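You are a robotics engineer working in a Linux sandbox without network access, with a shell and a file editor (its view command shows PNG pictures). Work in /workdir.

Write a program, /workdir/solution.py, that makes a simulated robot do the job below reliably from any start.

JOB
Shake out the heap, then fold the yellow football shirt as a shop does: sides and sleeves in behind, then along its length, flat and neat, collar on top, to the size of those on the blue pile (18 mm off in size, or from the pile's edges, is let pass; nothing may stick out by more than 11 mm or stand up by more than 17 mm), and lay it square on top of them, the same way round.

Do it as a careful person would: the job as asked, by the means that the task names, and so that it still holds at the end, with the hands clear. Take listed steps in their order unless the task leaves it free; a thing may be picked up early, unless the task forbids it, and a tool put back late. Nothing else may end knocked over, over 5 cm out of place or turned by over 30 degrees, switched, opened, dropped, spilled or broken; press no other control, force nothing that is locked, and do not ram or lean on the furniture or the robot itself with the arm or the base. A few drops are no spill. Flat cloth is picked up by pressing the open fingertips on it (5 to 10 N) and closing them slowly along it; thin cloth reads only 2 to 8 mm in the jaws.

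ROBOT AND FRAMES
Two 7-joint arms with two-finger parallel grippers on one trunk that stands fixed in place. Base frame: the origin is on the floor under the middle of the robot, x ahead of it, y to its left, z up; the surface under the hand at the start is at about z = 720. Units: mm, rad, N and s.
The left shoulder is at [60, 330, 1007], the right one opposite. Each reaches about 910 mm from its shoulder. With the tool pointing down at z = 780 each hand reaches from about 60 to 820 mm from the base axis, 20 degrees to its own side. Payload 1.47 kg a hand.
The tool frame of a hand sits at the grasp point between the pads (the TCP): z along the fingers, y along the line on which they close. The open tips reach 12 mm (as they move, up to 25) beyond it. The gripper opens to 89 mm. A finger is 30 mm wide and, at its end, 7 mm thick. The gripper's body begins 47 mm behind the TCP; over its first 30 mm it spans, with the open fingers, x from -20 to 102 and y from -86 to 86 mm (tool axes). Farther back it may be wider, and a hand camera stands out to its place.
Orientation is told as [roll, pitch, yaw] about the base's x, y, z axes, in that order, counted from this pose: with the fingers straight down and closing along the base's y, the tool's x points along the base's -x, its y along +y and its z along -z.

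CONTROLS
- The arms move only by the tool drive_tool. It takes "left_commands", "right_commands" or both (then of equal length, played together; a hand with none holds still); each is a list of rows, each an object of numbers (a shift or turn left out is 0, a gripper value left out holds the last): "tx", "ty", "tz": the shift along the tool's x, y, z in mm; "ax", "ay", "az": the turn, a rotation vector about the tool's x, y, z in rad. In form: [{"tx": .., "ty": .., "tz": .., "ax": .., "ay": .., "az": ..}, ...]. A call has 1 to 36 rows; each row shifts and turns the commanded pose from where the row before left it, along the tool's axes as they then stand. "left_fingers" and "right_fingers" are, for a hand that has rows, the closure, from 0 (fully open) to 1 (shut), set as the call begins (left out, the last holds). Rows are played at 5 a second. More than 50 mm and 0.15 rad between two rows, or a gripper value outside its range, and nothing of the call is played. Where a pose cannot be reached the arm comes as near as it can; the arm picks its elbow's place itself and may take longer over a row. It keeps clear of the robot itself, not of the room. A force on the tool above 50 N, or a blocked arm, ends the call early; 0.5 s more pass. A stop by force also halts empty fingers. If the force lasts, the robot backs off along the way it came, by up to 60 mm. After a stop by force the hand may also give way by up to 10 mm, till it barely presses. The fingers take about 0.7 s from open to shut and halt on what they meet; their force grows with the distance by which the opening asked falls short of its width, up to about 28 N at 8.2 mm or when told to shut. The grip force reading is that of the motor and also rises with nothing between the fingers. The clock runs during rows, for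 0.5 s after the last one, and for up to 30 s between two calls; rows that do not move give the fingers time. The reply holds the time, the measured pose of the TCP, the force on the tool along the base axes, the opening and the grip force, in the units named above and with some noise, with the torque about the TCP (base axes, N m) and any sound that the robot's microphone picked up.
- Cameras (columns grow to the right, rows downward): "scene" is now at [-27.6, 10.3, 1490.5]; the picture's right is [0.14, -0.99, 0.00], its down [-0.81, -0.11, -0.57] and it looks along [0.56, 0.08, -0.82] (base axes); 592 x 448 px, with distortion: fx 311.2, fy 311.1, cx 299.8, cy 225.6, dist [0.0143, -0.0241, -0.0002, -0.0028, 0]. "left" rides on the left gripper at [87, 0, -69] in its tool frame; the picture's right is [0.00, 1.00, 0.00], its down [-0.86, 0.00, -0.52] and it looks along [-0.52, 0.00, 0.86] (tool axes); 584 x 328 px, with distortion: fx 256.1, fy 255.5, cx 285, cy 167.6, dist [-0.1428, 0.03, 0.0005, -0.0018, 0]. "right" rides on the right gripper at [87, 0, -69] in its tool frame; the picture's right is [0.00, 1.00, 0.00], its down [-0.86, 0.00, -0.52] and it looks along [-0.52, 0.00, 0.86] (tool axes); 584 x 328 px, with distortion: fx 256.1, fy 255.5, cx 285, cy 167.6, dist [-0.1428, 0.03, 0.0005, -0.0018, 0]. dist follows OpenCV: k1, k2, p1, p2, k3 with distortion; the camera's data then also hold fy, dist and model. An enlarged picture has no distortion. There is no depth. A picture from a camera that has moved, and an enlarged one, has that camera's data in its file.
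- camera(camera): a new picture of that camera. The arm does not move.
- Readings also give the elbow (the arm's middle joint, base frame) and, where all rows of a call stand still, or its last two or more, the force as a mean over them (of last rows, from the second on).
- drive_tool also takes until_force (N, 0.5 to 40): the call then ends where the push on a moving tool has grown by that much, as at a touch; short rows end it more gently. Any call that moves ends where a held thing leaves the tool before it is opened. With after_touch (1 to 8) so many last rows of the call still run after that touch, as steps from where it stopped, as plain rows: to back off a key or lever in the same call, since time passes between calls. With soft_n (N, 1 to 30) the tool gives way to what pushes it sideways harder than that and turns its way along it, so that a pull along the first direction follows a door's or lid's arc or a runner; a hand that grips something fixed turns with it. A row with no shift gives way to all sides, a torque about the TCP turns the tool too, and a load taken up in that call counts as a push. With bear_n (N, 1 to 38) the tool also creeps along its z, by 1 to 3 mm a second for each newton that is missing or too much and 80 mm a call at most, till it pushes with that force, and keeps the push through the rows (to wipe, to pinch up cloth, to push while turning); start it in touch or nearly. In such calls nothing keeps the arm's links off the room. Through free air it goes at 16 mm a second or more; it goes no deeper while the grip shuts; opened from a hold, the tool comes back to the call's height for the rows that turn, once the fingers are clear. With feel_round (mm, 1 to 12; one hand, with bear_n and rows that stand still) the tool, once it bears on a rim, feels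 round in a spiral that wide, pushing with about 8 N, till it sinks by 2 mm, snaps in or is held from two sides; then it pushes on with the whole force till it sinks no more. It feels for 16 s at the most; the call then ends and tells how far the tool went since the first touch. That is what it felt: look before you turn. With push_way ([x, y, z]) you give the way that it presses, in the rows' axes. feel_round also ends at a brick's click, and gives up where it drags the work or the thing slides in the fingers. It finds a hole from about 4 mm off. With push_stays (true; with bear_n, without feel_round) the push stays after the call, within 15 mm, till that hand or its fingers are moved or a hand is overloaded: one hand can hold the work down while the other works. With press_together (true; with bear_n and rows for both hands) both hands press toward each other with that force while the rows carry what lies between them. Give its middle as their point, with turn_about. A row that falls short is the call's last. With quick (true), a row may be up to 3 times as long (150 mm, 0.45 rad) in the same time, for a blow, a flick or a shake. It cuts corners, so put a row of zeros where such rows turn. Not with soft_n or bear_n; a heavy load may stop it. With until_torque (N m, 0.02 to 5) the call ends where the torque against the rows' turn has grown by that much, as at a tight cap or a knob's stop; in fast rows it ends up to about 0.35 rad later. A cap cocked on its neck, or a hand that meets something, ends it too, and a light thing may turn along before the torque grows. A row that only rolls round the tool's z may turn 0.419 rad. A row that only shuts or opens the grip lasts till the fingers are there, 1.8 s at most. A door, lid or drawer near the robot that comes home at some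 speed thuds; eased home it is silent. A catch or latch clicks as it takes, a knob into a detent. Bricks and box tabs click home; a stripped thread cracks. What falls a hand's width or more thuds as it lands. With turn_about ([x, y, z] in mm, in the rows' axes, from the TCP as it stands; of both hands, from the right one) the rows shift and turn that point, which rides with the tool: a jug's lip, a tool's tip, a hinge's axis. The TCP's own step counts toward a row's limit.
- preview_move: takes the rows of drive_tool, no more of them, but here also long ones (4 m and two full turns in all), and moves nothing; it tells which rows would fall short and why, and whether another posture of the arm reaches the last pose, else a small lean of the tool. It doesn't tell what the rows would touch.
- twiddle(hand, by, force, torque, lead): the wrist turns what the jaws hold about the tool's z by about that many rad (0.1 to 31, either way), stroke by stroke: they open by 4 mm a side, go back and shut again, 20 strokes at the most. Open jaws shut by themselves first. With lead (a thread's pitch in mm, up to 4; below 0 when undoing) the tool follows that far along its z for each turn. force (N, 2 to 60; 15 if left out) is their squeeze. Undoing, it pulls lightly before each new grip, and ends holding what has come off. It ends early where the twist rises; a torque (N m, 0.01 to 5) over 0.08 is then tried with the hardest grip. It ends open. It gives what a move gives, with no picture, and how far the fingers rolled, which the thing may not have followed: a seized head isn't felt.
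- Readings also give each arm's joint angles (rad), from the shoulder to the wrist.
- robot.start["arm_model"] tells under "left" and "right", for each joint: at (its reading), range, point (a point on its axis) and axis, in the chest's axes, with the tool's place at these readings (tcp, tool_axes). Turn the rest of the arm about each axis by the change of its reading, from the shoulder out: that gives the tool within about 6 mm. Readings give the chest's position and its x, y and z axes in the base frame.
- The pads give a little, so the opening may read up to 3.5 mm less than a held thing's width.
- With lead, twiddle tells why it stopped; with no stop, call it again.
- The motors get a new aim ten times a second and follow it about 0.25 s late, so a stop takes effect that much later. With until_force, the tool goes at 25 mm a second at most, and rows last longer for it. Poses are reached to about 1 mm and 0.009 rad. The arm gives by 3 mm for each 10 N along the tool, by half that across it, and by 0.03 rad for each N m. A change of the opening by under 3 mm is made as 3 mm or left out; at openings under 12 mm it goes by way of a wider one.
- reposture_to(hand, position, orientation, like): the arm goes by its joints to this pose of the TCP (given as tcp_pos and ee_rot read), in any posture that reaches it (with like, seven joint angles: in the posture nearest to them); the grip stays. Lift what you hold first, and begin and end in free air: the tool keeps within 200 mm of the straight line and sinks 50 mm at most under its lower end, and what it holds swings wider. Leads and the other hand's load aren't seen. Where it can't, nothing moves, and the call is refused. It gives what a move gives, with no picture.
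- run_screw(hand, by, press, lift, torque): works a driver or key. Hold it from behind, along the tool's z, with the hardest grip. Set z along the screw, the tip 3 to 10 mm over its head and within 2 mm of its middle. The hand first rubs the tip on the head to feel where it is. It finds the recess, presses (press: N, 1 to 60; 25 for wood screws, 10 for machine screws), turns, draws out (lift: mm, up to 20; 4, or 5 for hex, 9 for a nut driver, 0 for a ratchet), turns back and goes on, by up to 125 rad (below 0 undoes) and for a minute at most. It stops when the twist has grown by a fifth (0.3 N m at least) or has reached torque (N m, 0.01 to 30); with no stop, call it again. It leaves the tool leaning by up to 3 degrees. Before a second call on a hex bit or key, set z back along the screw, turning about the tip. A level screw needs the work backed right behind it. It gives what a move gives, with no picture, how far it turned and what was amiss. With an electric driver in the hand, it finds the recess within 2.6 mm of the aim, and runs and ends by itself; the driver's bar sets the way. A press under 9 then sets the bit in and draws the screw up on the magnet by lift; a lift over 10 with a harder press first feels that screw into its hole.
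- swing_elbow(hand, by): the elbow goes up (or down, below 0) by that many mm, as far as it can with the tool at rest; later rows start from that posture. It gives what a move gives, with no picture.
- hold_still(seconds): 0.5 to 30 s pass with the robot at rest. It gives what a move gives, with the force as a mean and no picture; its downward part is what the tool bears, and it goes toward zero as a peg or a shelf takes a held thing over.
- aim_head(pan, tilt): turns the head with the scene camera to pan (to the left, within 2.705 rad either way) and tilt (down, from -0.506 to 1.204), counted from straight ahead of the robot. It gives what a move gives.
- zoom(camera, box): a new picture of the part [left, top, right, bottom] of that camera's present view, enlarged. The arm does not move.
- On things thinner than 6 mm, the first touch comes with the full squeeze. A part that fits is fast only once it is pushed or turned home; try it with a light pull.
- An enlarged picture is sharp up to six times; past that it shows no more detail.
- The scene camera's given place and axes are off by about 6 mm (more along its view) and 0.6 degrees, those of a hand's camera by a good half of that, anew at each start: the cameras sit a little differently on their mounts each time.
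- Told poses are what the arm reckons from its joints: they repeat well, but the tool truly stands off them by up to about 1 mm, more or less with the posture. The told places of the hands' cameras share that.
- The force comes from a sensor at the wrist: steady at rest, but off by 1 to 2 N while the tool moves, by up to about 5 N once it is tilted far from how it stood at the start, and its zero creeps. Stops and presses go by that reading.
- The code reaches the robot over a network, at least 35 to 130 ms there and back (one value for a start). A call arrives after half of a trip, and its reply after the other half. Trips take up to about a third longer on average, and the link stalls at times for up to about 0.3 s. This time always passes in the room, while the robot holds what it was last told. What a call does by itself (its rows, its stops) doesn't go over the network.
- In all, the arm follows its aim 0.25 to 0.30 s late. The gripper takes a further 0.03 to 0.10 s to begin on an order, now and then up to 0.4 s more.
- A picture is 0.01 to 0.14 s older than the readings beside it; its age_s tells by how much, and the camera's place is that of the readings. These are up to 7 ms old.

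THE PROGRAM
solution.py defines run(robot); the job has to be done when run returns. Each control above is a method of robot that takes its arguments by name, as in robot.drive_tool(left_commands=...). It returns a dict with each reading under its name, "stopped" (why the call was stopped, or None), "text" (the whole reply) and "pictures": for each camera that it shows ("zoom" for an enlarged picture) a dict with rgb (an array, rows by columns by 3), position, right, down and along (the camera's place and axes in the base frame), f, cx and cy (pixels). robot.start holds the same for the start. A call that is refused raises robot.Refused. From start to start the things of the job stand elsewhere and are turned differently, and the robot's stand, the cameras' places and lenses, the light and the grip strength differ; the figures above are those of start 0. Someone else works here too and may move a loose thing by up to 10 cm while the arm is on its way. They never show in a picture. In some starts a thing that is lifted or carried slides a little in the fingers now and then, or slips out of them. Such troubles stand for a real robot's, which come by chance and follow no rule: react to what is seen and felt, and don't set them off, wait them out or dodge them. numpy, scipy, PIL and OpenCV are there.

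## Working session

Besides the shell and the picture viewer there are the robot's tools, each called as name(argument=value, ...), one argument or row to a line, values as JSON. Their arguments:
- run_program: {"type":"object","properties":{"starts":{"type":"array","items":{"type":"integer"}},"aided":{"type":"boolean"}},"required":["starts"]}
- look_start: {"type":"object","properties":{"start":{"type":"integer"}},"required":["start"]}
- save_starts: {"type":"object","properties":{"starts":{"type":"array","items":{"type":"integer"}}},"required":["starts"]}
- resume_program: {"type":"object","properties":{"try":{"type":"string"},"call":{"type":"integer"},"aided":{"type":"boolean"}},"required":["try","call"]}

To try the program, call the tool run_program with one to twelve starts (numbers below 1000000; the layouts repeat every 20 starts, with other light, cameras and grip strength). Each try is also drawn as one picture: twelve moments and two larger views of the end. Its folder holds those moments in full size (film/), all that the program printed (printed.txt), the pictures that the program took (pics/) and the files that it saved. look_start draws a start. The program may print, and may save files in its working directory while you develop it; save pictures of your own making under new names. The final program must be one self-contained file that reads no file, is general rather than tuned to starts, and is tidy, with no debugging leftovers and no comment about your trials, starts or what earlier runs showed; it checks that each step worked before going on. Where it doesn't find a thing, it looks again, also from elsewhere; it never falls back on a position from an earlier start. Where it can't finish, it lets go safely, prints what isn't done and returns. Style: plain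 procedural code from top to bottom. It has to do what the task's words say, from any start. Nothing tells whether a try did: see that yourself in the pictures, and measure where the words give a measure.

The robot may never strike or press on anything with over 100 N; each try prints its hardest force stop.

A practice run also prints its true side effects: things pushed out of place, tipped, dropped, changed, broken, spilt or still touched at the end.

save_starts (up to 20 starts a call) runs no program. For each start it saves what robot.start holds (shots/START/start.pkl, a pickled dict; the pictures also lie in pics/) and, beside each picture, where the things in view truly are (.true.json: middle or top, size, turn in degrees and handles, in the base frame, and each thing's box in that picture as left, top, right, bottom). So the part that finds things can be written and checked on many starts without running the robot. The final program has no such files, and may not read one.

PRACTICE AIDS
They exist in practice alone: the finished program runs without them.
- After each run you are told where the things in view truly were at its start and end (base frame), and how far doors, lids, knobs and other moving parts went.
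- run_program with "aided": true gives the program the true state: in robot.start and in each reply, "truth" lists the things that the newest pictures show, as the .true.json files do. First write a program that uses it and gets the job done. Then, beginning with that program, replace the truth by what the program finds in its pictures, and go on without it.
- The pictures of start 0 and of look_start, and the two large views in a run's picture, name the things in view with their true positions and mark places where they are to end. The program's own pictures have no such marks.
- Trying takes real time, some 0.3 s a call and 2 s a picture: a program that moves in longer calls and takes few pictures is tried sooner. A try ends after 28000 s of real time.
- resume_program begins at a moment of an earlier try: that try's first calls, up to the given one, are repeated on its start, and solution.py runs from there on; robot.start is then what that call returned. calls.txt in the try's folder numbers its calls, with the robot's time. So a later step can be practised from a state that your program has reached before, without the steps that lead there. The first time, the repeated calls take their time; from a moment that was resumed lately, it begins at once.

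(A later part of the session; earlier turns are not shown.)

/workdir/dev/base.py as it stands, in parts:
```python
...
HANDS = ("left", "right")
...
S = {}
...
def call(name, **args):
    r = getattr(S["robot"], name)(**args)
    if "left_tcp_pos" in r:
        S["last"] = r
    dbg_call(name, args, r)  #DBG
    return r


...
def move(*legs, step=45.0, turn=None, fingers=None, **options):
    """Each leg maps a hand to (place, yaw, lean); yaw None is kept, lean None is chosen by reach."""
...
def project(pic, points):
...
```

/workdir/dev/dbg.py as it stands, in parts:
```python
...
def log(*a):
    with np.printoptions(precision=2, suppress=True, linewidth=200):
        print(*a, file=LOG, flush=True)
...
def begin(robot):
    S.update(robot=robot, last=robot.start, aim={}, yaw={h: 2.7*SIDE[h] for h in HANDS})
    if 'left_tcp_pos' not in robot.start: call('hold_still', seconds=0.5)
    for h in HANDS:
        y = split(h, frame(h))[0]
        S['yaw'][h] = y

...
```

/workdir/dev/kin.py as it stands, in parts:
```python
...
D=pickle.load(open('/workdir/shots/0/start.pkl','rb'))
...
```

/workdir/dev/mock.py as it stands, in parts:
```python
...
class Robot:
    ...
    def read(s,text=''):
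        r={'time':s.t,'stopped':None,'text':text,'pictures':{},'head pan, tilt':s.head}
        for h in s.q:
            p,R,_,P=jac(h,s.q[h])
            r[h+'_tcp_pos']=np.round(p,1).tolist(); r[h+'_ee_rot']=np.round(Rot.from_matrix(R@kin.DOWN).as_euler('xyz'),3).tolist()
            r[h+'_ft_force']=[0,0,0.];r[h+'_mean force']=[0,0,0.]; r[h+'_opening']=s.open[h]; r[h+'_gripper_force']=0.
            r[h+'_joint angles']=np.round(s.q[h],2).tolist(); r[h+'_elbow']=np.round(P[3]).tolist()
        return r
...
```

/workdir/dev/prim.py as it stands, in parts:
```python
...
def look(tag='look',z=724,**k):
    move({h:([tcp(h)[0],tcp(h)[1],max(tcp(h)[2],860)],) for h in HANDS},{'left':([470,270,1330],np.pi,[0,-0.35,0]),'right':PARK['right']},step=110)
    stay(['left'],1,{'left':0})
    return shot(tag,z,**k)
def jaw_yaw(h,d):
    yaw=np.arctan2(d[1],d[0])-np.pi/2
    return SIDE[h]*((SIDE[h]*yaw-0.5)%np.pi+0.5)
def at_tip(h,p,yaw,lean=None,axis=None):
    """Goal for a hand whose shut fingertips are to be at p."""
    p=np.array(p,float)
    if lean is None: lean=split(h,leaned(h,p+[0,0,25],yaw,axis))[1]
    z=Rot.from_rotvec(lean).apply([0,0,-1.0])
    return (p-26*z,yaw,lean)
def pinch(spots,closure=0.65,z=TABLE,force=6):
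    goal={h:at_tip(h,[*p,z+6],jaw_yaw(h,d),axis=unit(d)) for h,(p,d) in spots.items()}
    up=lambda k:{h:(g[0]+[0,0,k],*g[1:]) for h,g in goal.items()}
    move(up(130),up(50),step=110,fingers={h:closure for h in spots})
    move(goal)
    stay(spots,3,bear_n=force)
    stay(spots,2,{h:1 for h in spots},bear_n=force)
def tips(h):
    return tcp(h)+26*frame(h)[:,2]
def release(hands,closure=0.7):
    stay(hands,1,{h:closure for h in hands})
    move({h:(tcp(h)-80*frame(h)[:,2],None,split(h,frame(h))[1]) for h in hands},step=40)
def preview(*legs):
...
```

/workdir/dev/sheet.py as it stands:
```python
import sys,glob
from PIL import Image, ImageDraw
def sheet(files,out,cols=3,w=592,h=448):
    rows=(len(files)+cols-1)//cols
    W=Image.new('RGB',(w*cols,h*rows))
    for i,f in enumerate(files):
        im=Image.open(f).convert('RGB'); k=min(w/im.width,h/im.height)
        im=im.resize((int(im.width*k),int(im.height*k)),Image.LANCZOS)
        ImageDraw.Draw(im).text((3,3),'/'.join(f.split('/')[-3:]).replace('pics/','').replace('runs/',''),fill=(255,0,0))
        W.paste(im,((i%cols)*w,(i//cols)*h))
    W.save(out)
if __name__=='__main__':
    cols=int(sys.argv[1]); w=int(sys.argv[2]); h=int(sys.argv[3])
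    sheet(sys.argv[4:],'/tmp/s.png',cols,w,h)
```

resume_program(
  try="010_start0",
  call=100,
  aided=true,
)

```text
start 0: the program ran to its end; ended at 235 s after 20 calls; force stops 0; side effects: none; picture: runs/011_start0/film.png
truly, at the start (base frame, mm): yellow football shirt middle [451.0, 50.0, 755.0], its own corners (two of the hem, then the upper outer ends) [[532.0, 45.0, 722.0], [456.0, 27.0, 721.0], [434.0, 148.0, 721.0], [512.0, -23.0, 723.0]], the middle of its top edge [360.0, 103.0, 721.0], 17% lying open; folded blue shirt middle [477.0, -218.0, 751.0], turned -115.0 degrees; folded blue shirt middle [471.0, -220.0, 730.0], turned -118.0 degrees
truly, at the end (base frame, mm): yellow football shirt middle [505.0, 203.0, 729.0], its own corners (two of the hem, then the upper outer ends) [[521.0, -47.0, 736.0], [489.0, -40.0, 738.0], [461.0, 304.0, 736.0], [476.0, 324.0, 769.0]], the middle of its top edge [497.0, 420.0, 722.0], 47% lying open; folded blue shirt middle [477.0, -218.0, 751.0], turned -115.0 degrees; folded blue shirt middle [471.0, -220.0, 730.0], turned -118.0 degrees
```

```bash
cd /workdir/dev; python3 sheet.py 2 820 660 ../runs/011_start0/m01_near.png ../runs/011_start0/m02_far.png; cut -c1-150 ../runs/011_start0/log.txt | grep -v "^  #.*quick" | head -40
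```

```text
        l [311.8, 327.4, 800.4] [-0.003, -0.29, 1.608] F [-0.4, 0.6, 0.6] o 31.2 q [0.546, -0.377, -0.41, 2.929, -0.668, 0.738, -0.826] e [17.1, 381.3
        r [351.5, -29.0, 802.5] [-0.002, 0.004, -1.539] F [0.0, 0.0, -0.5] o 30.4 q [0.086, 0.164, 0.705, 2.426, -0.183, 0.597, -0.668] e [144.2, -289
  #2 t=198.5 r=164 drive_tool {'left_commands': 2, 'right_commands': 2} 
        l [313.3, 327.2, 752.0] [-0.005, -0.29, 1.609] F [-0.4, 1.1, 4.7] o 31.6 q [0.517, -0.12, -0.421, 2.923, -0.778, 0.49, -0.712] e [82.0, 341.9,
        r [351.4, -28.2, 752.5] [-0.004, 0.004, -1.538] F [-0.2, -0.1, -0.3] o 30.4 q [0.169, 0.326, 0.592, 2.423, -0.389, 0.476, -0.518] e [188.0, -2
  #3 t=199.8 r=173 drive_tool {'left_commands': 3, 'right_commands': 3, 'bear_n': 6} 
        l [313.5, 327.3, 751.5] [-0.011, -0.288, 1.611] F [-0.2, 1.0, 6.1] o 31.6 q [0.513, -0.119, -0.422, 2.925, -0.787, 0.482, -0.705] e [82.0, 341
        r [352.5, -28.6, 746.8] [0.003, 0.004, -1.541] F [0.1, -1.3, 6.5] o 30.8 q [0.185, 0.342, 0.569, 2.423, -0.419, 0.459, -0.496] e [191.9, -276.
  #4 t=201.8 r=190 drive_tool {'left_commands': 2, 'left_fingers': 1.0, 'right_commands': 2, 'right_fingers': 1.0, 'bear_n': 6} 
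        l [313.7, 326.9, 752.0] [-0.007, -0.288, 1.613] F [0.5, 0.9, 6.4] o 4.1 q [0.515, -0.119, -0.421, 2.922, -0.775, 0.489, -0.712] e [82.0, 341.9
        r [352.4, -27.4, 747.0] [0.002, 0.004, -1.539] F [0.7, 0.4, 6.0] o 4.1 q [0.187, 0.344, 0.569, 2.419, -0.417, 0.459, -0.496] e [192.8, -276.1,
  #5 t=205.2 r=217 drive_tool {'left_commands': 12, 'right_commands': 12} 
        l [468.9, 339.1, 761.9] [-0.002, 0.0, 1.599] F [-0.3, -0.2, 0.6] o 4.1 q [0.508, 0.244, -0.499, 2.471, 0.26, 0.468, -1.756] e [172.9, 295.9, 1
        r [453.0, -25.9, 760.2] [-0.003, 0.002, -1.539] F [-0.1, -0.1, -0.3] o 4.1 q [0.138, 0.496, 0.522, 2.121, -0.41, 0.627, -0.656] e [234.0, -280
  #6 t=206.2 r=224 drive_tool {'left_commands': 1, 'left_fingers': 0.7, 'right_commands': 1, 'right_fingers': 0.7} 
        l [468.4, 339.2, 760.5] [-0.002, 0.0, 1.599] F [-0.1, 0.0, -0.3] o 26.7 q [0.506, 0.248, -0.497, 2.471, 0.264, 0.464, -1.758] e [173.9, 295.0,
        r [452.9, -26.0, 760.2] [-0.003, 0.002, -1.539] F [-0.1, -0.2, -0.2] o 26.7 q [0.138, 0.496, 0.522, 2.121, -0.41, 0.627, -0.656] e [234.0, -28
  #7 t=208.1 r=233 drive_tool {'left_commands': 2, 'right_commands': 2} 
        l [466.6, 338.0, 837.8] [-0.002, 0.0, 1.599] F [0.2, 0.1, 0.0] o 26.7 q [0.555, 0.003, -0.576, 2.452, 0.002, 0.686, -1.564] e [113.1, 331.0, 1
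        r [452.4, -27.3, 836.5] [-0.003, 0.002, -1.539] F [-0.1, -0.2, -0.4] o 26.7 q [0.058, 0.321, 0.623, 2.107, -0.257, 0.791, -0.763] e [190.9, -2
        l [470.1, 268.1, 1326.7] [0.001, 0.347, 3.134] F [0.5, 0.3, 0.0] o 26.7 q [0.38, -0.202, -0.147, 1.283, -0.105, 1.716, 0.192] e [56.2, 340.0, 
        r [380.1, -229.9, 1076.9] [-0.005, 0.002, -1.566] F [-0.1, -0.1, -0.5] o 26.7 q [-0.126, -0.515, 0.321, 2.176, 0.161, 1.463, -1.438] e [-38.2,
  #9 t=212.4 r=238 drive_tool {'left_commands': 1, 'left_fingers': 0.0} 
        l [469.9, 268.9, 1326.7] [0.001, 0.347, 3.134] F [0.5, 0.3, 0.0] o 88.8 q [0.38, -0.204, -0.148, 1.285, -0.105, 1.716, 0.19] e [55.0, 340.0, 1
  #10 zoom {'camera': 'left', 'box': [120, 10, 470, 260]}
        truth [[667.0, -42.0, 728.0], [473.0, -35.0, 739.0], [458.0, 309.0, 738.0], [726.0, 338.0, 737.0]] neck [491.0, 425.0, 722.0] open 0.7 top 762
saved 1 near
        l [718.7, 334.4, 801.6] [0.002, 0.0, 1.599] F [0.5, 0.2, 1.4] o 30.8 q [0.12, 0.843, -0.188, 1.295, 0.166, 1.021, -1.635] e [313.0, 309.1, 116
        r [661.8, -18.2, 802.1] [-0.002, 0.001, -1.538] F [0.2, 0.0, 1.7] o 30.8 q [0.232, 0.96, 0.415, 1.141, -0.374, 1.112, -0.951] e [316.1, -248.0
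  #12 t=216.7 r=246 drive_tool {'left_commands': 2, 'right_commands': 2} 
        l [716.8, 333.6, 749.3] [0.002, -0.002, 1.6] F [-0.2, -0.1, 1.6] o 30.8 q [0.113, 0.92, -0.171, 1.319, 0.169, 0.92, -1.635] e [324.1, 309.2, 1
        r [660.1, -19.9, 747.8] [-0.007, -0.002, -1.539] F [-0.4, -0.1, 0.9] o 30.8 q [0.239, 1.037, 0.391, 1.162, -0.393, 1.021, -0.941] e [324.1, -2
  #13 t=218.0 r=252 drive_tool {'left_commands': 3, 'right_commands': 3, 'bear_n': 6} 
        l [717.6, 333.6, 748.4] [0.002, 0.0, 1.599] F [-1.3, 0.0, 5.5] o 31.2 q [0.112, 0.923, -0.169, 1.314, 0.171, 0.92, -1.637] e [323.9, 309.0, 11
        r [660.8, -19.3, 747.0] [-0.007, 0.0, -1.539] F [-1.2, -0.9, 5.5] o 31.2 q [0.239, 1.04, 0.391, 1.155, -0.393, 1.023, -0.942] e [324.9, -245.0
  #14 t=223.8 r=281 drive_tool {'left_commands': 2, 'left_fingers': 1.0, 'right_commands': 2, 'right_fingers': 1.0, 'bear_n': 6} 
        l [717.7, 333.2, 748.4] [-0.004, 0.003, 1.594] F [-1.3, -0.2, 6.8] o 4.8 q [0.108, 0.92, -0.164, 1.321, 0.169, 0.911, -1.644] e [324.0, 310.0,
        r [661.1, -18.7, 747.2] [0.0, 0.0, -1.538] F [-1.1, -0.1, 6.4] o 4.1 q [0.241, 1.038, 0.389, 1.159, -0.394, 1.016, -0.941] e [323.9, -244.0, 1
  #15 t=227.7 r=313 drive_tool {'left_commands': 16, 'right_commands': 16} 
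        l [477.9, 324.9, 762.0] [0.0, 0.0, 1.606] F [0.2, 0.1, 1.3] o 4.8 q [0.192, 0.237, -0.169, 2.442, 0.087, 0.468, -1.587] e [178.9, 316.0, 1280.
```

View /tmp/s.png

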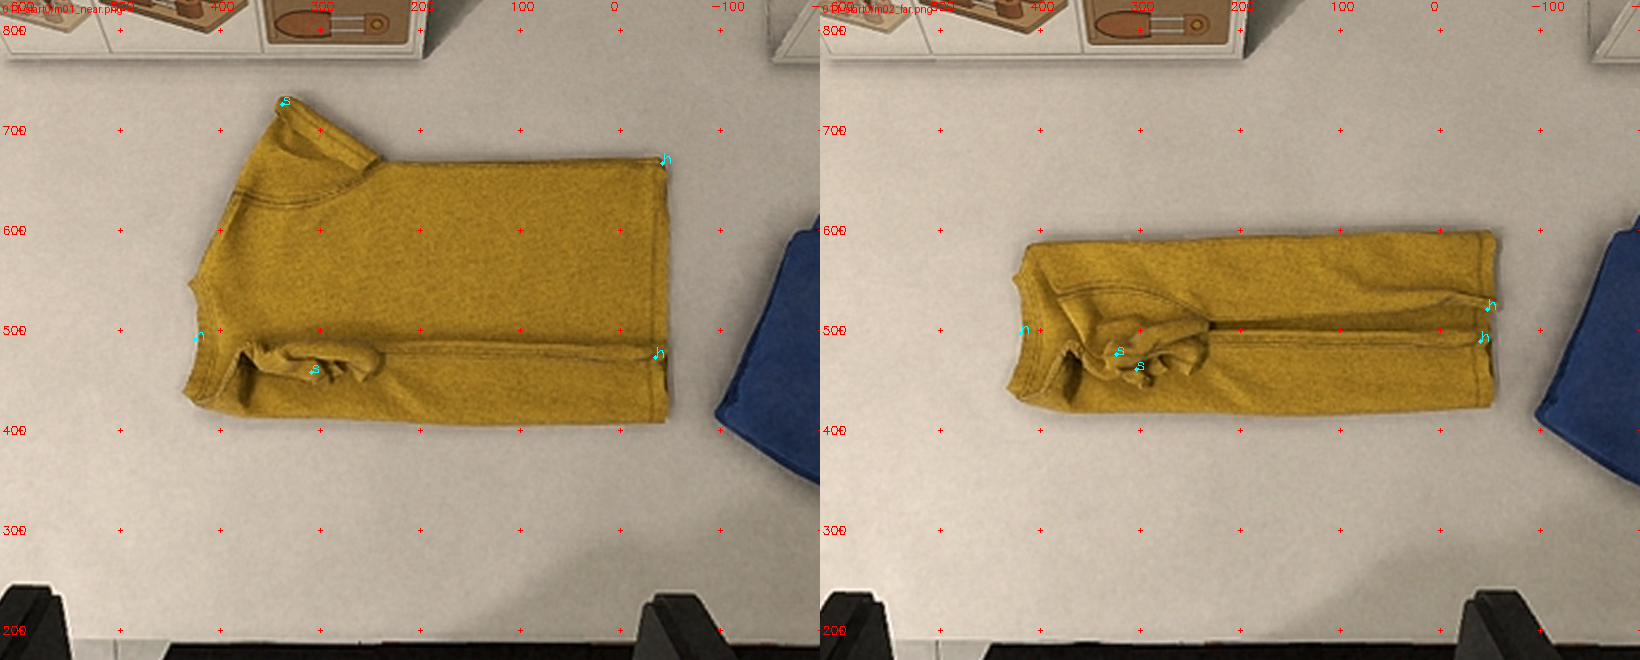

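```bash
cd /workdir/dev; cat >> dbg.py <<'EOF'

def closeup(tag,h,target,size,cam=None):
    cam=cam or h
    pic=call('camera',camera=cam)['pictures'][cam]
    u,v=project(pic,np.array(target,float)); d=(np.array(target)-pic['position'])@pic['along']
    H,W=pic['rgb'].shape[:2]
    w=min(size*pic['f']/d/2,W/2); hh=w*H/W
    u=np.clip(u,w,W-w); v=np.clip(v,hh,H-hh)
    z=call('zoom',camera=cam,box=[int(u-w),int(v-hh),int(u+w),int(v+hh)])['pictures']['zoom']
    Image.fromarray(z['rgb']).save('c_%s.png'%tag)
EOF
cat > e9.py <<'EOF'
def run(robot):
    begin(robot)
    move({'left':([560,330,950],np.pi,[0,-0.35,0])},step=100)
    closeup('far1','left',[680,320,730],260)
    move({'left':([620,130,860],np.pi/2,[0.9,0,0])},step=100)
    closeup('far2','left',[690,310,730],220)
    move({'left':([400,330,950],np.pi,[0,0,0]),'right':([450,-220,1000],-np.pi,[0,-0.3,0])},step=100)
    closeup('near1','left',[340,320,730],260)
    closeup('pile','right',[477,-218,760],560)
    closeup('pile2','right',[477,-218,760],400,'scene')
    closeup('near2','right',[340,320,730],250,'scene')
EOF
cat base.py dbg.py prim.py e9.py > ../solution.py; python3 mock.py 0 ../runs/008_start0/v01_flat.png
```

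```text
done 15 calls 8 s
```

resume_program(
  try="010_start0",
  call=100,
  aided=true,
)

```text
start 0: the program ran to its end; ended at 204 s after 15 calls; force stops 0; side effects: none; picture: runs/012_start0/film.png
truly, at the start (base frame, mm): yellow football shirt middle [451.0, 50.0, 755.0], its own corners (two of the hem, then the upper outer ends) [[532.0, 45.0, 722.0], [456.0, 27.0, 721.0], [434.0, 148.0, 721.0], [512.0, -23.0, 723.0]], the middle of its top edge [360.0, 103.0, 721.0], 17% lying open; folded blue shirt middle [477.0, -218.0, 751.0], turned -115.0 degrees; folded blue shirt middle [471.0, -220.0, 730.0], turned -118.0 degrees
truly, at the end (base frame, mm): yellow football shirt middle [503.0, 209.0, 725.0], its own corners (two of the hem, then the upper outer ends) [[673.0, -38.0, 728.0], [341.0, -38.0, 725.0], [344.0, 313.0, 726.0], [727.0, 341.0, 737.0]], the middle of its top edge [492.0, 425.0, 722.0], 90% lying open; folded blue shirt middle [477.0, -218.0, 751.0], turned -115.0 degrees; folded blue shirt middle [471.0, -220.0, 730.0], turned -118.0 degrees
```

```bash
cd /workdir/dev; python3 sheet.py 3 584 360 ../runs/012_start0/c_*.png
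```

```text
(no output)
```

View /tmp/s.png

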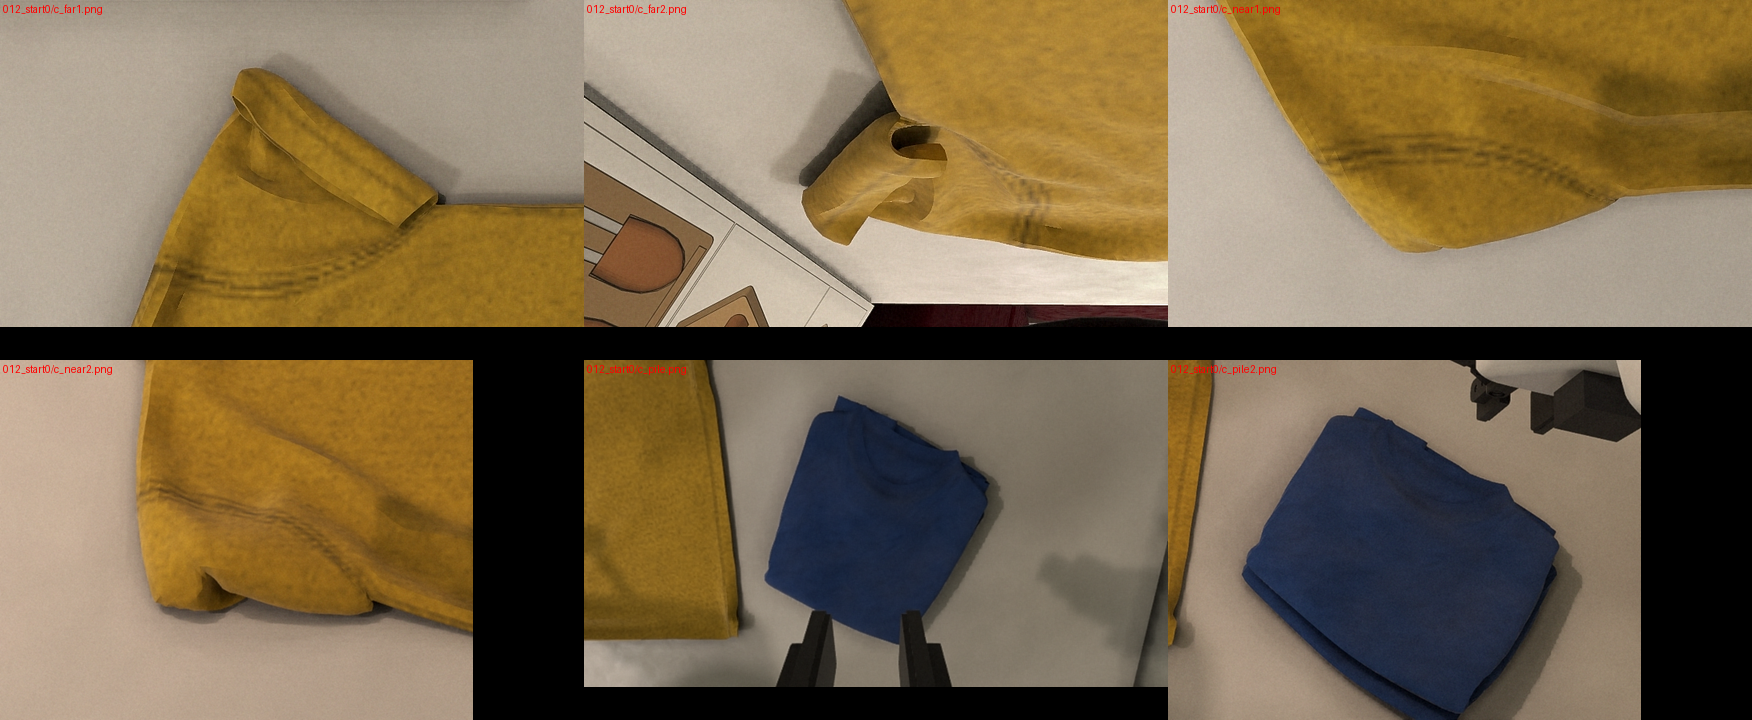

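```bash
cd /workdir/dev; cat > e10.py <<'EOF'
def run(robot):
    begin(robot)
    d=np.array([0,1.])
    pinch({'left':(np.array([632.,375]),d),'right':(np.array([352.,372]),d)})
    w=np.linalg.norm((tips('left')-tips('right'))[:2])
    log('w',w)
    yl,yr=S['yaw']['left'],S['yaw']['right']
    def P(y,z,x=500):
        return {'left':at_tip('left',[x+w/2,y,z],yl,axis=d),'right':at_tip('right',[x-w/2,y,z],yr,axis=d)}
    move(P(340,800),P(0,1150),P(0,1250),step=60)
    move(P(0,1170),P(0,1170),P(0,1250),P(0,1250),P(0,1170),P(0,1170),P(0,1250),step=100)
    call('aim_head',pan=0.1,tilt=0.75)
    call('camera',camera='scene')
    move(P(-60,1200),P(-60,1160),P(340,770),P(390,730),step=45)
    release(HANDS)
    look('b')
EOF
cat base.py dbg.py prim.py e10.py > ../solution.py; python3 mock.py 0 ../runs/008_start0/v01_flat.png
```

```text
call 9  right SHORT 20 at [339. 390. 747.] q [ 1.56  1.58 -0.7   0.43 -0.18  1.13  1.64] right FAST joint 0.74 at [339. 390. 747.]
done 14 calls 23 s
```

resume_program(
  try="010_start0",
  call=100,
  aided=true,
)

```text
start 0: the program crashed; ended at 208 s after 6 calls; force stops 0; side effects: none; picture: runs/013_start0/film.png
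truly, at the start (base frame, mm): yellow football shirt middle [451.0, 50.0, 755.0], its own corners (two of the hem, then the upper outer ends) [[532.0, 45.0, 722.0], [456.0, 27.0, 721.0], [434.0, 148.0, 721.0], [512.0, -23.0, 723.0]], the middle of its top edge [360.0, 103.0, 721.0], 17% lying open; folded blue shirt middle [477.0, -218.0, 751.0], turned -115.0 degrees; folded blue shirt middle [471.0, -220.0, 730.0], turned -118.0 degrees
truly, at the end (base frame, mm): yellow football shirt middle [503.0, 209.0, 725.0], its own corners (two of the hem, then the upper outer ends) [[673.0, -38.0, 728.0], [341.0, -38.0, 725.0], [344.0, 313.0, 726.0], [727.0, 341.0, 737.0]], the middle of its top edge [492.0, 425.0, 722.0], 90% lying open
call 1 ['right hand out of reach, approached as far as the arm can: row 9 (row 9: the arm would meet the other arm; short by 69.0 mm and 0.192 rad)'] None
call 2 ['right hand out of reach, approached as far as the arm can: row 1 (row 1: the arm would meet the other arm; short by 40.0 mm and 0.052 rad)'] None
call 5 ['right hand out of reach, approached as far as the arm can: row 13 (row 13: the arm would meet the other arm; short by 21.0 mm and 0.035 rad)'] None
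call 6 ['right hand out of reach, approached as far as the arm can: row 3 (row 3: the arm would meet the other arm; short by 20.0 mm and 0.035 rad)'] None
Traceback (most recent call last):
  File "solution.py", line 321, in run
    move(P(0,1170),P(0,1170),P(0,1250),P(0,1250),P(0,1170),P(0,1170),P(0,1250),step=100)
    ~~~~^^^^^^^^^^^^^^^^^^^^^^^^^^^^^^^^^^^^^^^^^^^^^^^^^^^^^^^^^^^^^^^^^^^^^^^^^^^^^^^^
  File "solution.py", line 126, in move
    return play(paths, fingers, **options)
  File "solution.py", line 80, in play
    r = call("drive_tool", **args, **options)
  File "solution.py", line 23, in call
    dbg_call(name, args, r)  #DBG
    ~~~~~~~~^^^^^^^^^^^^^^^
  File "solution.py", line 199, in dbg_call
    if S.get('bad', 0) > 3: raise RuntimeError('too many')
                            ^^^^^^^^^^^^^^^^^^^^^^^^^^^^^^
RuntimeError: too many
```

```bash
cd /workdir/dev; cut -c1-220 ../runs/013_start0/log.txt; cat kin.py; python3 -c "
import kin,json
print(json.dumps(kin.D['arm_model']['right'])[:1500])"
```

```text
  #1 t=198.8 r=10 drive_tool {'left_commands': 10, 'left_fingers': 0.65, 'right_commands': 10, 'right_fingers': 0.65, 'quick': True} 
        l [633.8, 374.6, 884.4] [0.0, 0.005, -3.14] F [0.1, -0.1, -0.3] o 31.2 q [2.154, -0.848, -1.909, 1.667, -0.841, 1.25, 0.429] e [229.1, 496.3, 1187.9]
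        r [336.7, 306.8, 896.6] [0.164, 0.751, -2.902] F [0.1, 0.1, -0.6] o 30.4 q [-1.07, -1.161, 1.948, 1.372, 0.353, 0.89, 1.014] e [-29.8, -64.0, 1105.8]
        TEXT ['right hand out of reach, approached as far as the arm can: row 9 (row 9: the arm would meet the other arm; short by 69.0 mm and 0.192 rad)']
  #2 t=200.4 r=12 drive_tool {'left_commands': 4, 'right_commands': 4} 
        l [633.7, 375.6, 850.1] [0.0, 0.005, -3.14] F [-0.1, 0.1, -0.2] o 31.2 q [2.166, -0.888, -1.953, 1.698, -0.887, 1.19, 0.452] e [234.9, 500.8, 1176.9]
        r [336.4, 307.7, 895.6] [0.162, 0.751, -2.902] F [0.2, 0.1, -0.6] o 30.4 q [-1.073, -1.162, 1.95, 1.367, 0.353, 0.892, 1.018] e [-29.0, -64.0, 1105.2]
        TEXT ['right hand out of reach, approached as far as the arm can: row 1 (row 1: the arm would meet the other arm; short by 40.0 mm and 0.052 rad)']
  #3 t=201.7 r=13 drive_tool {'left_commands': 3, 'right_commands': 3, 'bear_n': 6} 
        l [633.4, 375.8, 841.5] [0.0, 0.003, -3.14] F [0.0, -0.1, -0.2] o 31.2 q [2.171, -0.901, -1.965, 1.703, -0.899, 1.176, 0.457] e [236.8, 502.0, 1173.1]
        r [342.4, 307.6, 889.2] [0.162, 0.751, -2.902] F [-0.1, 0.2, -0.6] o 30.4 q [-1.086, -1.173, 1.958, 1.365, 0.36, 0.878, 1.014] e [-26.0, -62.2, 1102.1]
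  #4 t=202.9 r=14 drive_tool {'left_commands': 2, 'left_fingers': 1.0, 'right_commands': 2, 'right_fingers': 1.0, 'bear_n': 6} 
        l [633.5, 375.7, 838.4] [0.0, 0.003, -3.14] F [0.0, 0.0, -0.1] o 0.0 q [2.173, -0.904, -1.969, 1.705, -0.904, 1.173, 0.459] e [237.0, 503.1, 1171.8]
        r [344.6, 307.5, 886.7] [0.162, 0.751, -2.91] F [0.0, 0.2, -0.5] o 0.0 q [-1.096, -1.18, 1.96, 1.354, 0.361, 0.883, 1.021] e [-24.2, -60.1, 1100.1]
w 279.43963007867
  #5 t=206.2 r=20 drive_tool {'left_commands': 13, 'right_commands': 13, 'quick': True} 
        l [622.3, -0.5, 1268.9] [-0.004, 0.756, -3.142] F [1.1, 0.1, 0.3] o 0.0 q [3.023, -0.499, -1.852, 1.101, -1.119, 1.412, 0.946] e [217.9, 297.9, 1257.1]
        r [358.6, -1.2, 1255.2] [-0.005, 0.111, -3.136] F [0.4, -0.5, -0.4] o 0.0 q [-0.899, -0.18, 1.559, 1.183, 0.12, 1.866, 0.703] e [69.0, -257.0, 1294.9]
        TEXT ['right hand out of reach, approached as far as the arm can: row 13 (row 13: the arm would meet the other arm; short by 21.0 mm and 0.035 rad)']
  #6 t=208.2 r=25 drive_tool {'left_commands': 7, 'right_commands': 7, 'quick': True} 
        l [621.5, -0.1, 1269.3] [0.007, 0.763, 3.142] F [1.5, 0.4, 0.4] o 0.0 q [2.965, -0.63, -1.592, 1.11, -1.337, 1.52, 0.984] e [239.9, 309.0, 1243.1]
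        r [357.1, 0.8, 1255.9] [0.002, 0.103, 3.142] F [0.1, -0.2, -0.5] o 0.0 q [-0.981, -0.187, 1.637, 1.159, 0.127, 1.887, 0.71] e [71.0, -252.9, 1294.0]
        TEXT ['right hand out of reach, approached as far as the arm can: row 3 (row 3: the arm would meet the other arm; short by 20.0 mm and 0.035 rad)']
import numpy as np, pickle
from scipy.spatial.transform import Rotation as Rot
from scipy.optimize import least_squares
D=pickle.load(open('/workdir/shots/0/start.pkl','rb'))
DOWN = np.diag([-1.0, 1.0, -1.0])
def tool(yaw=0.0, pitch=0.0, roll=0.0):
    return Rot.from_euler("xyz", [roll, pitch, yaw]).as_matrix() @ DOWN
def rotm(a,t):
    K=np.array([[0,-a[2],a[1]],[a[2],0,-a[0]],[-a[1],a[0],0]])
    return np.eye(3)+np.sin(t)*K+(1-np.cos(t))*K@K
def fk(h,q):
    m=D['arm_model'][h]; R=np.eye(3); t=np.zeros(3); pts=[]
    for i in range(7):
        p=np.array(m['point'][i]); a=np.array(m['axis'][i]); a=a/np.linalg.norm(a)
        pts.append(R@p+t)
        Q=rotm(a,q[i]-m['at'][i])
        t=t+R@(p-Q@p); R=R@Q
    off=np.array([0,0,1007.])
    return R@np.array(m['tcp'])+t+off, R@np.array(m['tool_axes']).T, np.array(pts)+off
def ik(h,p,R,q0=None,w=1.0):
    m=D['arm_model'][h]; rg=np.array(m['range'])
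    if q0 is None: q0=np.array([0.7,0,0,2,0,1.2,0.])
    def f(q):
        a,A,_=fk(h,q)
        return np.r_[a-p,200*Rot.from_matrix(A.T@R).as_rotvec(),w*(q-q0)*np.array([.3,.1,1,.1,.5,.1,.05])]
    s=least_squares(f,np.clip(q0,rg[:,0]+.01,rg[:,1]-.01),bounds=(rg[:,0],rg[:,1]))
    return s.x,np.linalg.norm(s.fun[:6])
if __name__=='__main__':
    np.set_printoptions(precision=2,suppress=True)
    for h in ('left','right'):
        p,R,pts=fk(h,np.zeros(7)); print(h,p,R,pts,sep='\n')
    print(fk('left',[0.778, 0.368, -0.157, 2.201, 0.103, 0.579, -2.594]))
{"at": [0.69935, -0.13073, -0.18937, 2.00643, -0.02566, 1.26362, -2.62218], "range": [[-3.05433, 3.05433], [-2.02458, 2.05949], [-3.05433, 3.05433], [-0.05236, 3.15905], [-3.05433, 3.05433], [-1.65806, 3.10669], [-3.05433, 3.05433]], "point": [[60.0, -330.0, 0.0], [60.0, -330.0, 0.0], [30.8, -354.6, 290.5], [76.2, -329.3, 297.2], [381.0, -157.3, 267.6], [381.0, -157.3, 267.6], [447.0, -119.6, 170.6]], "axis": [[0.0, 0.0, 1.0], [-0.6437, 0.7653, 0.0], [-0.0998, -0.084, 0.9915], [-0.4894, 0.8717, 0.0246], [0.8276, 0.4731, -0.3022], [-0.4962, 0.8682, 0.0001], [0.0001, 0.0002, -1.0]], "slides": [false, false, false, false, false, false, false], "tcp": [447.0, -119.6, 20.8], "tool_axes": [[-1.0, 0.0002, -0.0001], [0.0002, 1.0, 0.0002], [0.0001, 0.0002, -1.0]]}
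```

View /workdir/runs/013_start0/film.png

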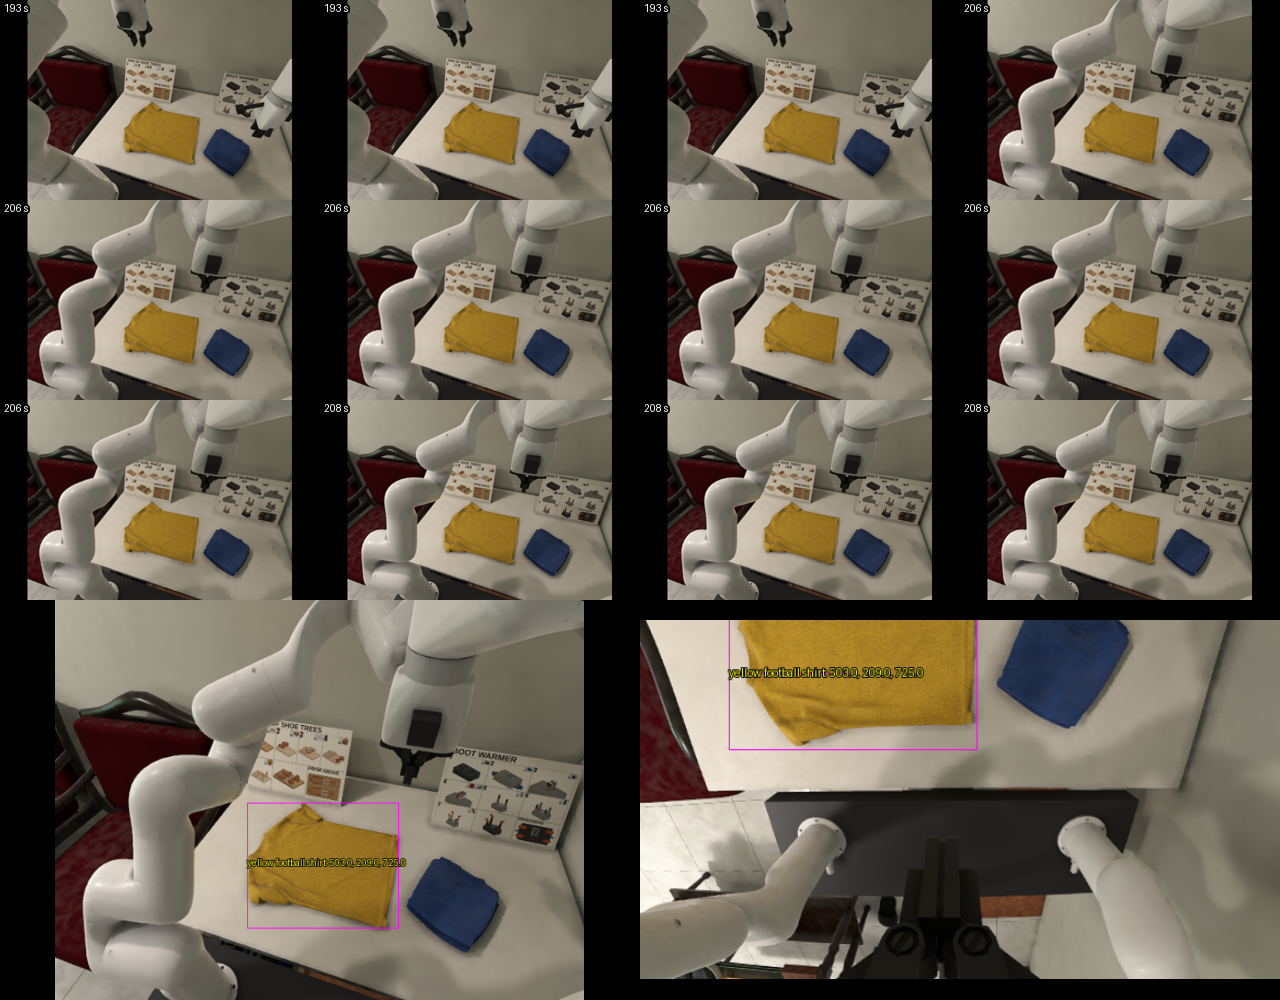

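```bash
cd /workdir/dev; python3 - <<'EOF'
s=open('prim.py').read()
s=s.replace("""def jaw_yaw(h,d):
    yaw=np.arctan2(d[1],d[0])-np.pi/2
""","""def jaw_yaw(h,d):
    yaw=np.arctan2(d[1],d[0])-np.pi/2
    if h in S.get('pref',{}): return S['pref'][h]+(yaw-S['pref'][h]+np.pi/2)%np.pi-np.pi/2
""")
open('prim.py','w').write(s)
EOF
cat > e10.py <<'EOF'
def run(robot):
    begin(robot)
    d=np.array([0,1.]); e=np.array([1.,0])
    for yl,yr in ((np.pi,0),(np.pi/2,-np.pi/2),(np.pi,-np.pi/2),(np.pi,-0.4)):
      for y in (330,375,420):
        def Q(y,z,x=492,w=280): return {'left':at_tip('left',[x+w/2,y,z],yl),'right':at_tip('right',[x-w/2,y,z],yr)}
        log(yl,yr,y,preview(Q(0,1200),Q(y/2,1000),Q(y,730)))
    S['pref']={'left':np.pi,'right':0}
    move({'left':([640,300,1000],np.pi),'right':([340,0,1000],0)},step=100)
    pinch({'left':(np.array([632.,375]),d),'right':(np.array([352.,372]),e)})
    w=np.linalg.norm((tips('left')-tips('right'))[:2])
    log('w',w)
    yl,yr=S['yaw']['left'],S['yaw']['right']
    def P(y,z,x=500):
        return {'left':at_tip('left',[x+w/2,y,z],yl),'right':at_tip('right',[x-w/2,y,z],yr)}
    move(P(340,800),P(0,1150),P(0,1250),step=60)
    move(P(0,1170),P(0,1170),P(0,1250),P(0,1250),P(0,1170),P(0,1170),P(0,1250),step=100)
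    call('aim_head',pan=0.1,tilt=0.75)
    call('camera',camera='scene')
    move(P(-60,1200),P(-60,1160),P(340,770),P(390,730),step=45)
    release(HANDS)
    S['pref']={}
    look('b')
EOF
cat base.py dbg.py prim.py e10.py > ../solution.py; python3 mock.py 0 ../runs/008_start0/v01_flat.png
```

```text
done 15 calls 23 s
```

resume_program(
  try="010_start0",
  call=100,
  aided=true,
)

```text
start 0: the program ran to its end; ended at 230 s after 27 calls; force stops 0; side effects: none; picture: runs/014_start0/film.png
truly, at the start (base frame, mm): yellow football shirt middle [451.0, 50.0, 755.0], its own corners (two of the hem, then the upper outer ends) [[532.0, 45.0, 722.0], [456.0, 27.0, 721.0], [434.0, 148.0, 721.0], [512.0, -23.0, 723.0]], the middle of its top edge [360.0, 103.0, 721.0], 17% lying open; folded blue shirt middle [477.0, -218.0, 751.0], turned -115.0 degrees; folded blue shirt middle [471.0, -220.0, 730.0], turned -118.0 degrees
truly, at the end (base frame, mm): yellow football shirt middle [514.0, 220.0, 725.0], its own corners (two of the hem, then the upper outer ends) [[692.0, -17.0, 728.0], [378.0, -32.0, 722.0], [290.0, 293.0, 731.0], [659.0, 293.0, 738.0]], the middle of its top edge [502.0, 426.0, 722.0], 88% lying open; folded blue shirt middle [477.0, -218.0, 751.0], turned -115.0 degrees; folded blue shirt middle [471.0, -220.0, 730.0], turned -118.0 degrees
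```

```bash
cd /workdir/dev; cut -c1-200 ../runs/014_start0/log.txt | head -50;  python3 sheet.py 2 820 660 ../runs/014_start0/m01_b.png ../runs/014_start0/pics/*scene.png
```

```text
3.141592653589793 0 330 every row is in reach
3.141592653589793 0 375 every row is in reach
3.141592653589793 0 420 every row is in reach
1.5707963267948966 -1.5707963267948966 330 every row is in reach
1.5707963267948966 -1.5707963267948966 375 every row is in reach
1.5707963267948966 -1.5707963267948966 420 every row is in reach
3.141592653589793 -1.5707963267948966 330 every row is in reach
3.141592653589793 -1.5707963267948966 375 every row is in reach
3.141592653589793 -1.5707963267948966 420 every row is in reach
3.141592653589793 -0.4 330 every row is in reach
3.141592653589793 -0.4 375 every row is in reach
3.141592653589793 -0.4 420 every row is in reach
  #1 t=198.5 r=19 drive_tool {'left_commands': 6, 'right_commands': 6, 'quick': True} 
        l [641.4, 299.9, 1002.8] [-0.002, 0.007, -3.136] F [0.0, -0.1, -0.4] o 88.3 q [0.253, 0.374, -0.253, 1.466, 0.093, 1.306, -0.002] e [213.1, 304.3, 1260.9]
        r [340.2, -0.3, 1001.2] [0.005, 0.0, 0.0] F [-0.2, -0.1, -0.2] o 26.5 q [0.384, -0.164, 0.452, 2.101, 0.08, 1.185, -2.342] e [50.2, -309.0, 1303.8]
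  #2 t=201.6 r=22 drive_tool {'left_commands': 8, 'left_fingers': 0.65, 'right_commands': 8, 'right_fingers': 0.65, 'quick': True} 
        l [634.4, 375.6, 802.5] [-0.002, 0.0, -3.136] F [-0.1, 0.0, -0.2] o 31.2 q [0.127, 0.565, -0.236, 1.777, 0.171, 0.819, -0.185] e [260.0, 316.9, 1226.8]
        r [351.8, 363.9, 802.3] [0.002, 0.341, -1.567] F [-0.2, 0.1, -0.5] o 30.4 q [0.949, 1.009, 0.318, 1.136, -0.168, 0.719, -0.384] e [207.0, -97.0, 1121.2]
  #3 t=202.8 r=27 drive_tool {'left_commands': 2, 'right_commands': 2} 
        l [634.1, 375.6, 752.8] [-0.002, 0.0, -3.136] F [0.0, 0.0, -0.1] o 31.2 q [0.11, 0.658, -0.211, 1.784, 0.194, 0.719, -0.201] e [280.0, 317.1, 1207.1]
        r [351.4, 364.1, 751.7] [0.002, 0.339, -1.567] F [-0.3, -0.2, -0.3] o 30.4 q [0.96, 1.1, 0.305, 1.121, -0.18, 0.646, -0.387] e [209.9, -89.0, 1095.0]
  #4 t=204.1 r=37 drive_tool {'left_commands': 3, 'right_commands': 3, 'bear_n': 6} 
        l [635.0, 375.5, 747.1] [0.0, 0.004, -3.136] F [-0.9, 0.2, 3.9] o 31.2 q [0.106, 0.672, -0.208, 1.782, 0.199, 0.705, -0.204] e [282.9, 317.2, 1203.9]
        r [352.4, 367.7, 750.6] [0.003, 0.342, -1.567] F [-0.1, -1.4, 4.6] o 30.8 q [0.965, 1.115, 0.304, 1.098, -0.18, 0.649, -0.387] e [209.9, -86.9, 1091.0]
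  #5 t=210.0 r=99 drive_tool {'left_commands': 2, 'left_fingers': 1.0, 'right_commands': 2, 'right_fingers': 1.0, 'bear_n': 6} 
        l [636.1, 375.1, 747.3] [-0.002, 0.01, -3.138] F [0.4, -0.3, 5.4] o 4.1 q [0.108, 0.67, -0.206, 1.785, 0.197, 0.696, -0.204] e [281.9, 316.9, 1205.0]
        r [352.9, 368.7, 750.5] [0.007, 0.347, -1.567] F [0.2, -0.9, 6.5] o 2.8 q [0.967, 1.117, 0.302, 1.094, -0.182, 0.642, -0.384] e [209.1, -86.1, 1090.1]
w 283.3214524239619
  #6 t=213.4 r=124 drive_tool {'left_commands': 13, 'right_commands': 13, 'quick': True} 
        l [628.2, 8.4, 1267.0] [0.381, 0.569, -3.023] F [1.1, -0.6, -1.0] o 4.1 q [0.552, 0.216, -0.049, 1.196, 0.021, 1.059, 0.511] e [158.0, 272.0, 1281.9]
        r [358.9, -1.0, 1271.3] [0.058, 0.066, -1.569] F [-0.3, -0.2, -0.6] o 2.4 q [0.604, 0.058, 0.246, 1.084, -0.016, 1.915, -0.726] e [108.0, -281.1, 1297.1]
  #7 t=216.5 r=145 drive_tool {'left_commands': 7, 'right_commands': 7, 'quick': True} 
        l [628.9, 9.5, 1266.3] [0.384, 0.57, -3.027] F [0.8, -0.5, -0.7] o 4.1 q [0.532, 0.211, -0.028, 1.208, 0.021, 1.047, 0.504] e [157.9, 274.1, 1283.2]
        r [359.2, -0.1, 1270.9] [0.059, 0.068, -1.567] F [0.3, -0.2, -0.8] o 2.4 q [0.586, 0.054, 0.265, 1.091, -0.014, 1.908, -0.728] e [107.9, -282.0, 1297.0]
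  #8 t=217.7 r=151 aim_head {'pan': 0.1, 'tilt': 0.75} 
  #9 camera {'camera': 'scene'}
        truth [[675.0, -40.0, 846.0], [369.0, -25.0, 851.0], [327.0, -29.0, 1142.0], [660.0, -55.0, 1188.0]] neck [506.0, 26.0, 1206.0] open 0.15 top 1270.0
  #10 t=222.3 r=187 drive_tool {'left_commands': 18, 'right_commands': 18} 
        l [639.5, 389.9, 750.9] [0.002, -0.005, 3.14] F [0.0, -0.4, 0.6] o 4.1 q [0.07, 0.682, -0.197, 1.745, 0.187, 0.738, -0.225] e [285.1, 325.1, 1202.2]
        r [352.5, 379.8, 750.8] [0.155, 0.384, -1.542] F [-0.5, -0.8, 5.2] o 2.4 q [1.04, 1.093, 0.209, 1.159, -0.302, 0.503, -0.236] e [193.8, -80.0, 1095.9]
  #11 t=224.0 r=198 drive_tool {'left_commands': 1, 'left_fingers': 0.7, 'right_commands': 1, 'right_fingers': 0.7} 
        l [639.7, 389.5, 751.0] [0.002, -0.005, 3.14] F [-0.1, 0.0, 0.0] o 26.7 q [0.072, 0.682, -0.197, 1.745, 0.187, 0.737, -0.225] e [284.9, 323.7, 1202.0]
        r [353.1, 380.0, 752.8] [0.156, 0.386, -1.541] F [0.1, -0.6, 2.8] o 26.5 q [1.038, 1.091, 0.211, 1.159, -0.302, 0.503, -0.237] e [194.0, -80.1, 1097.1]
  #12 t=225.8 r=206 drive_tool {'left_commands': 2, 'right_commands': 2} 
        l [638.4, 390.5, 825.7] [0.002, -0.009, 3.14] F [-0.2, 0.1, -0.1] o 26.7 q [0.084, 0.546, -0.22, 1.726, 0.148, 0.894, -0.202] e [256.0, 325.1, 1231.0]
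        r [341.1, 348.6, 819.6] [0.15, 0.379, -1.544] F [-0.1, 0.0, -0.6] o 26.5 q [0.991, 0.841, 0.241, 1.408, -0.291, 0.515, -0.225] e [187.9, -112.0, 1163.9]
  #13 t=227.9 r=209 drive_tool {'left_commands': 7, 'right_commands': 7, 'quick': True} 
        l [471.2, 272.9, 1325.1] [0.003, 0.346, -3.141] F [0.7, 0.9, 0.0] o 26.7 q [0.255, -0.201, -0.061, 1.29, -0.075, 1.712, 0.168] e [54.1, 335.1, 1305.0]
        r [381.1, -228.2, 1076.5] [-0.007, 0.0, -1.569] F [-0.1, 0.3, -0.6] o 26.5 q [0.393, -0.475, -0.066, 2.175, -0.028, 1.449, -1.237] e [-19.7, -366.9, 1291.0]
  #14 t=230.0 r=211 drive_tool {'left_commands': 1, 'left_fingers': 0.0} 
```

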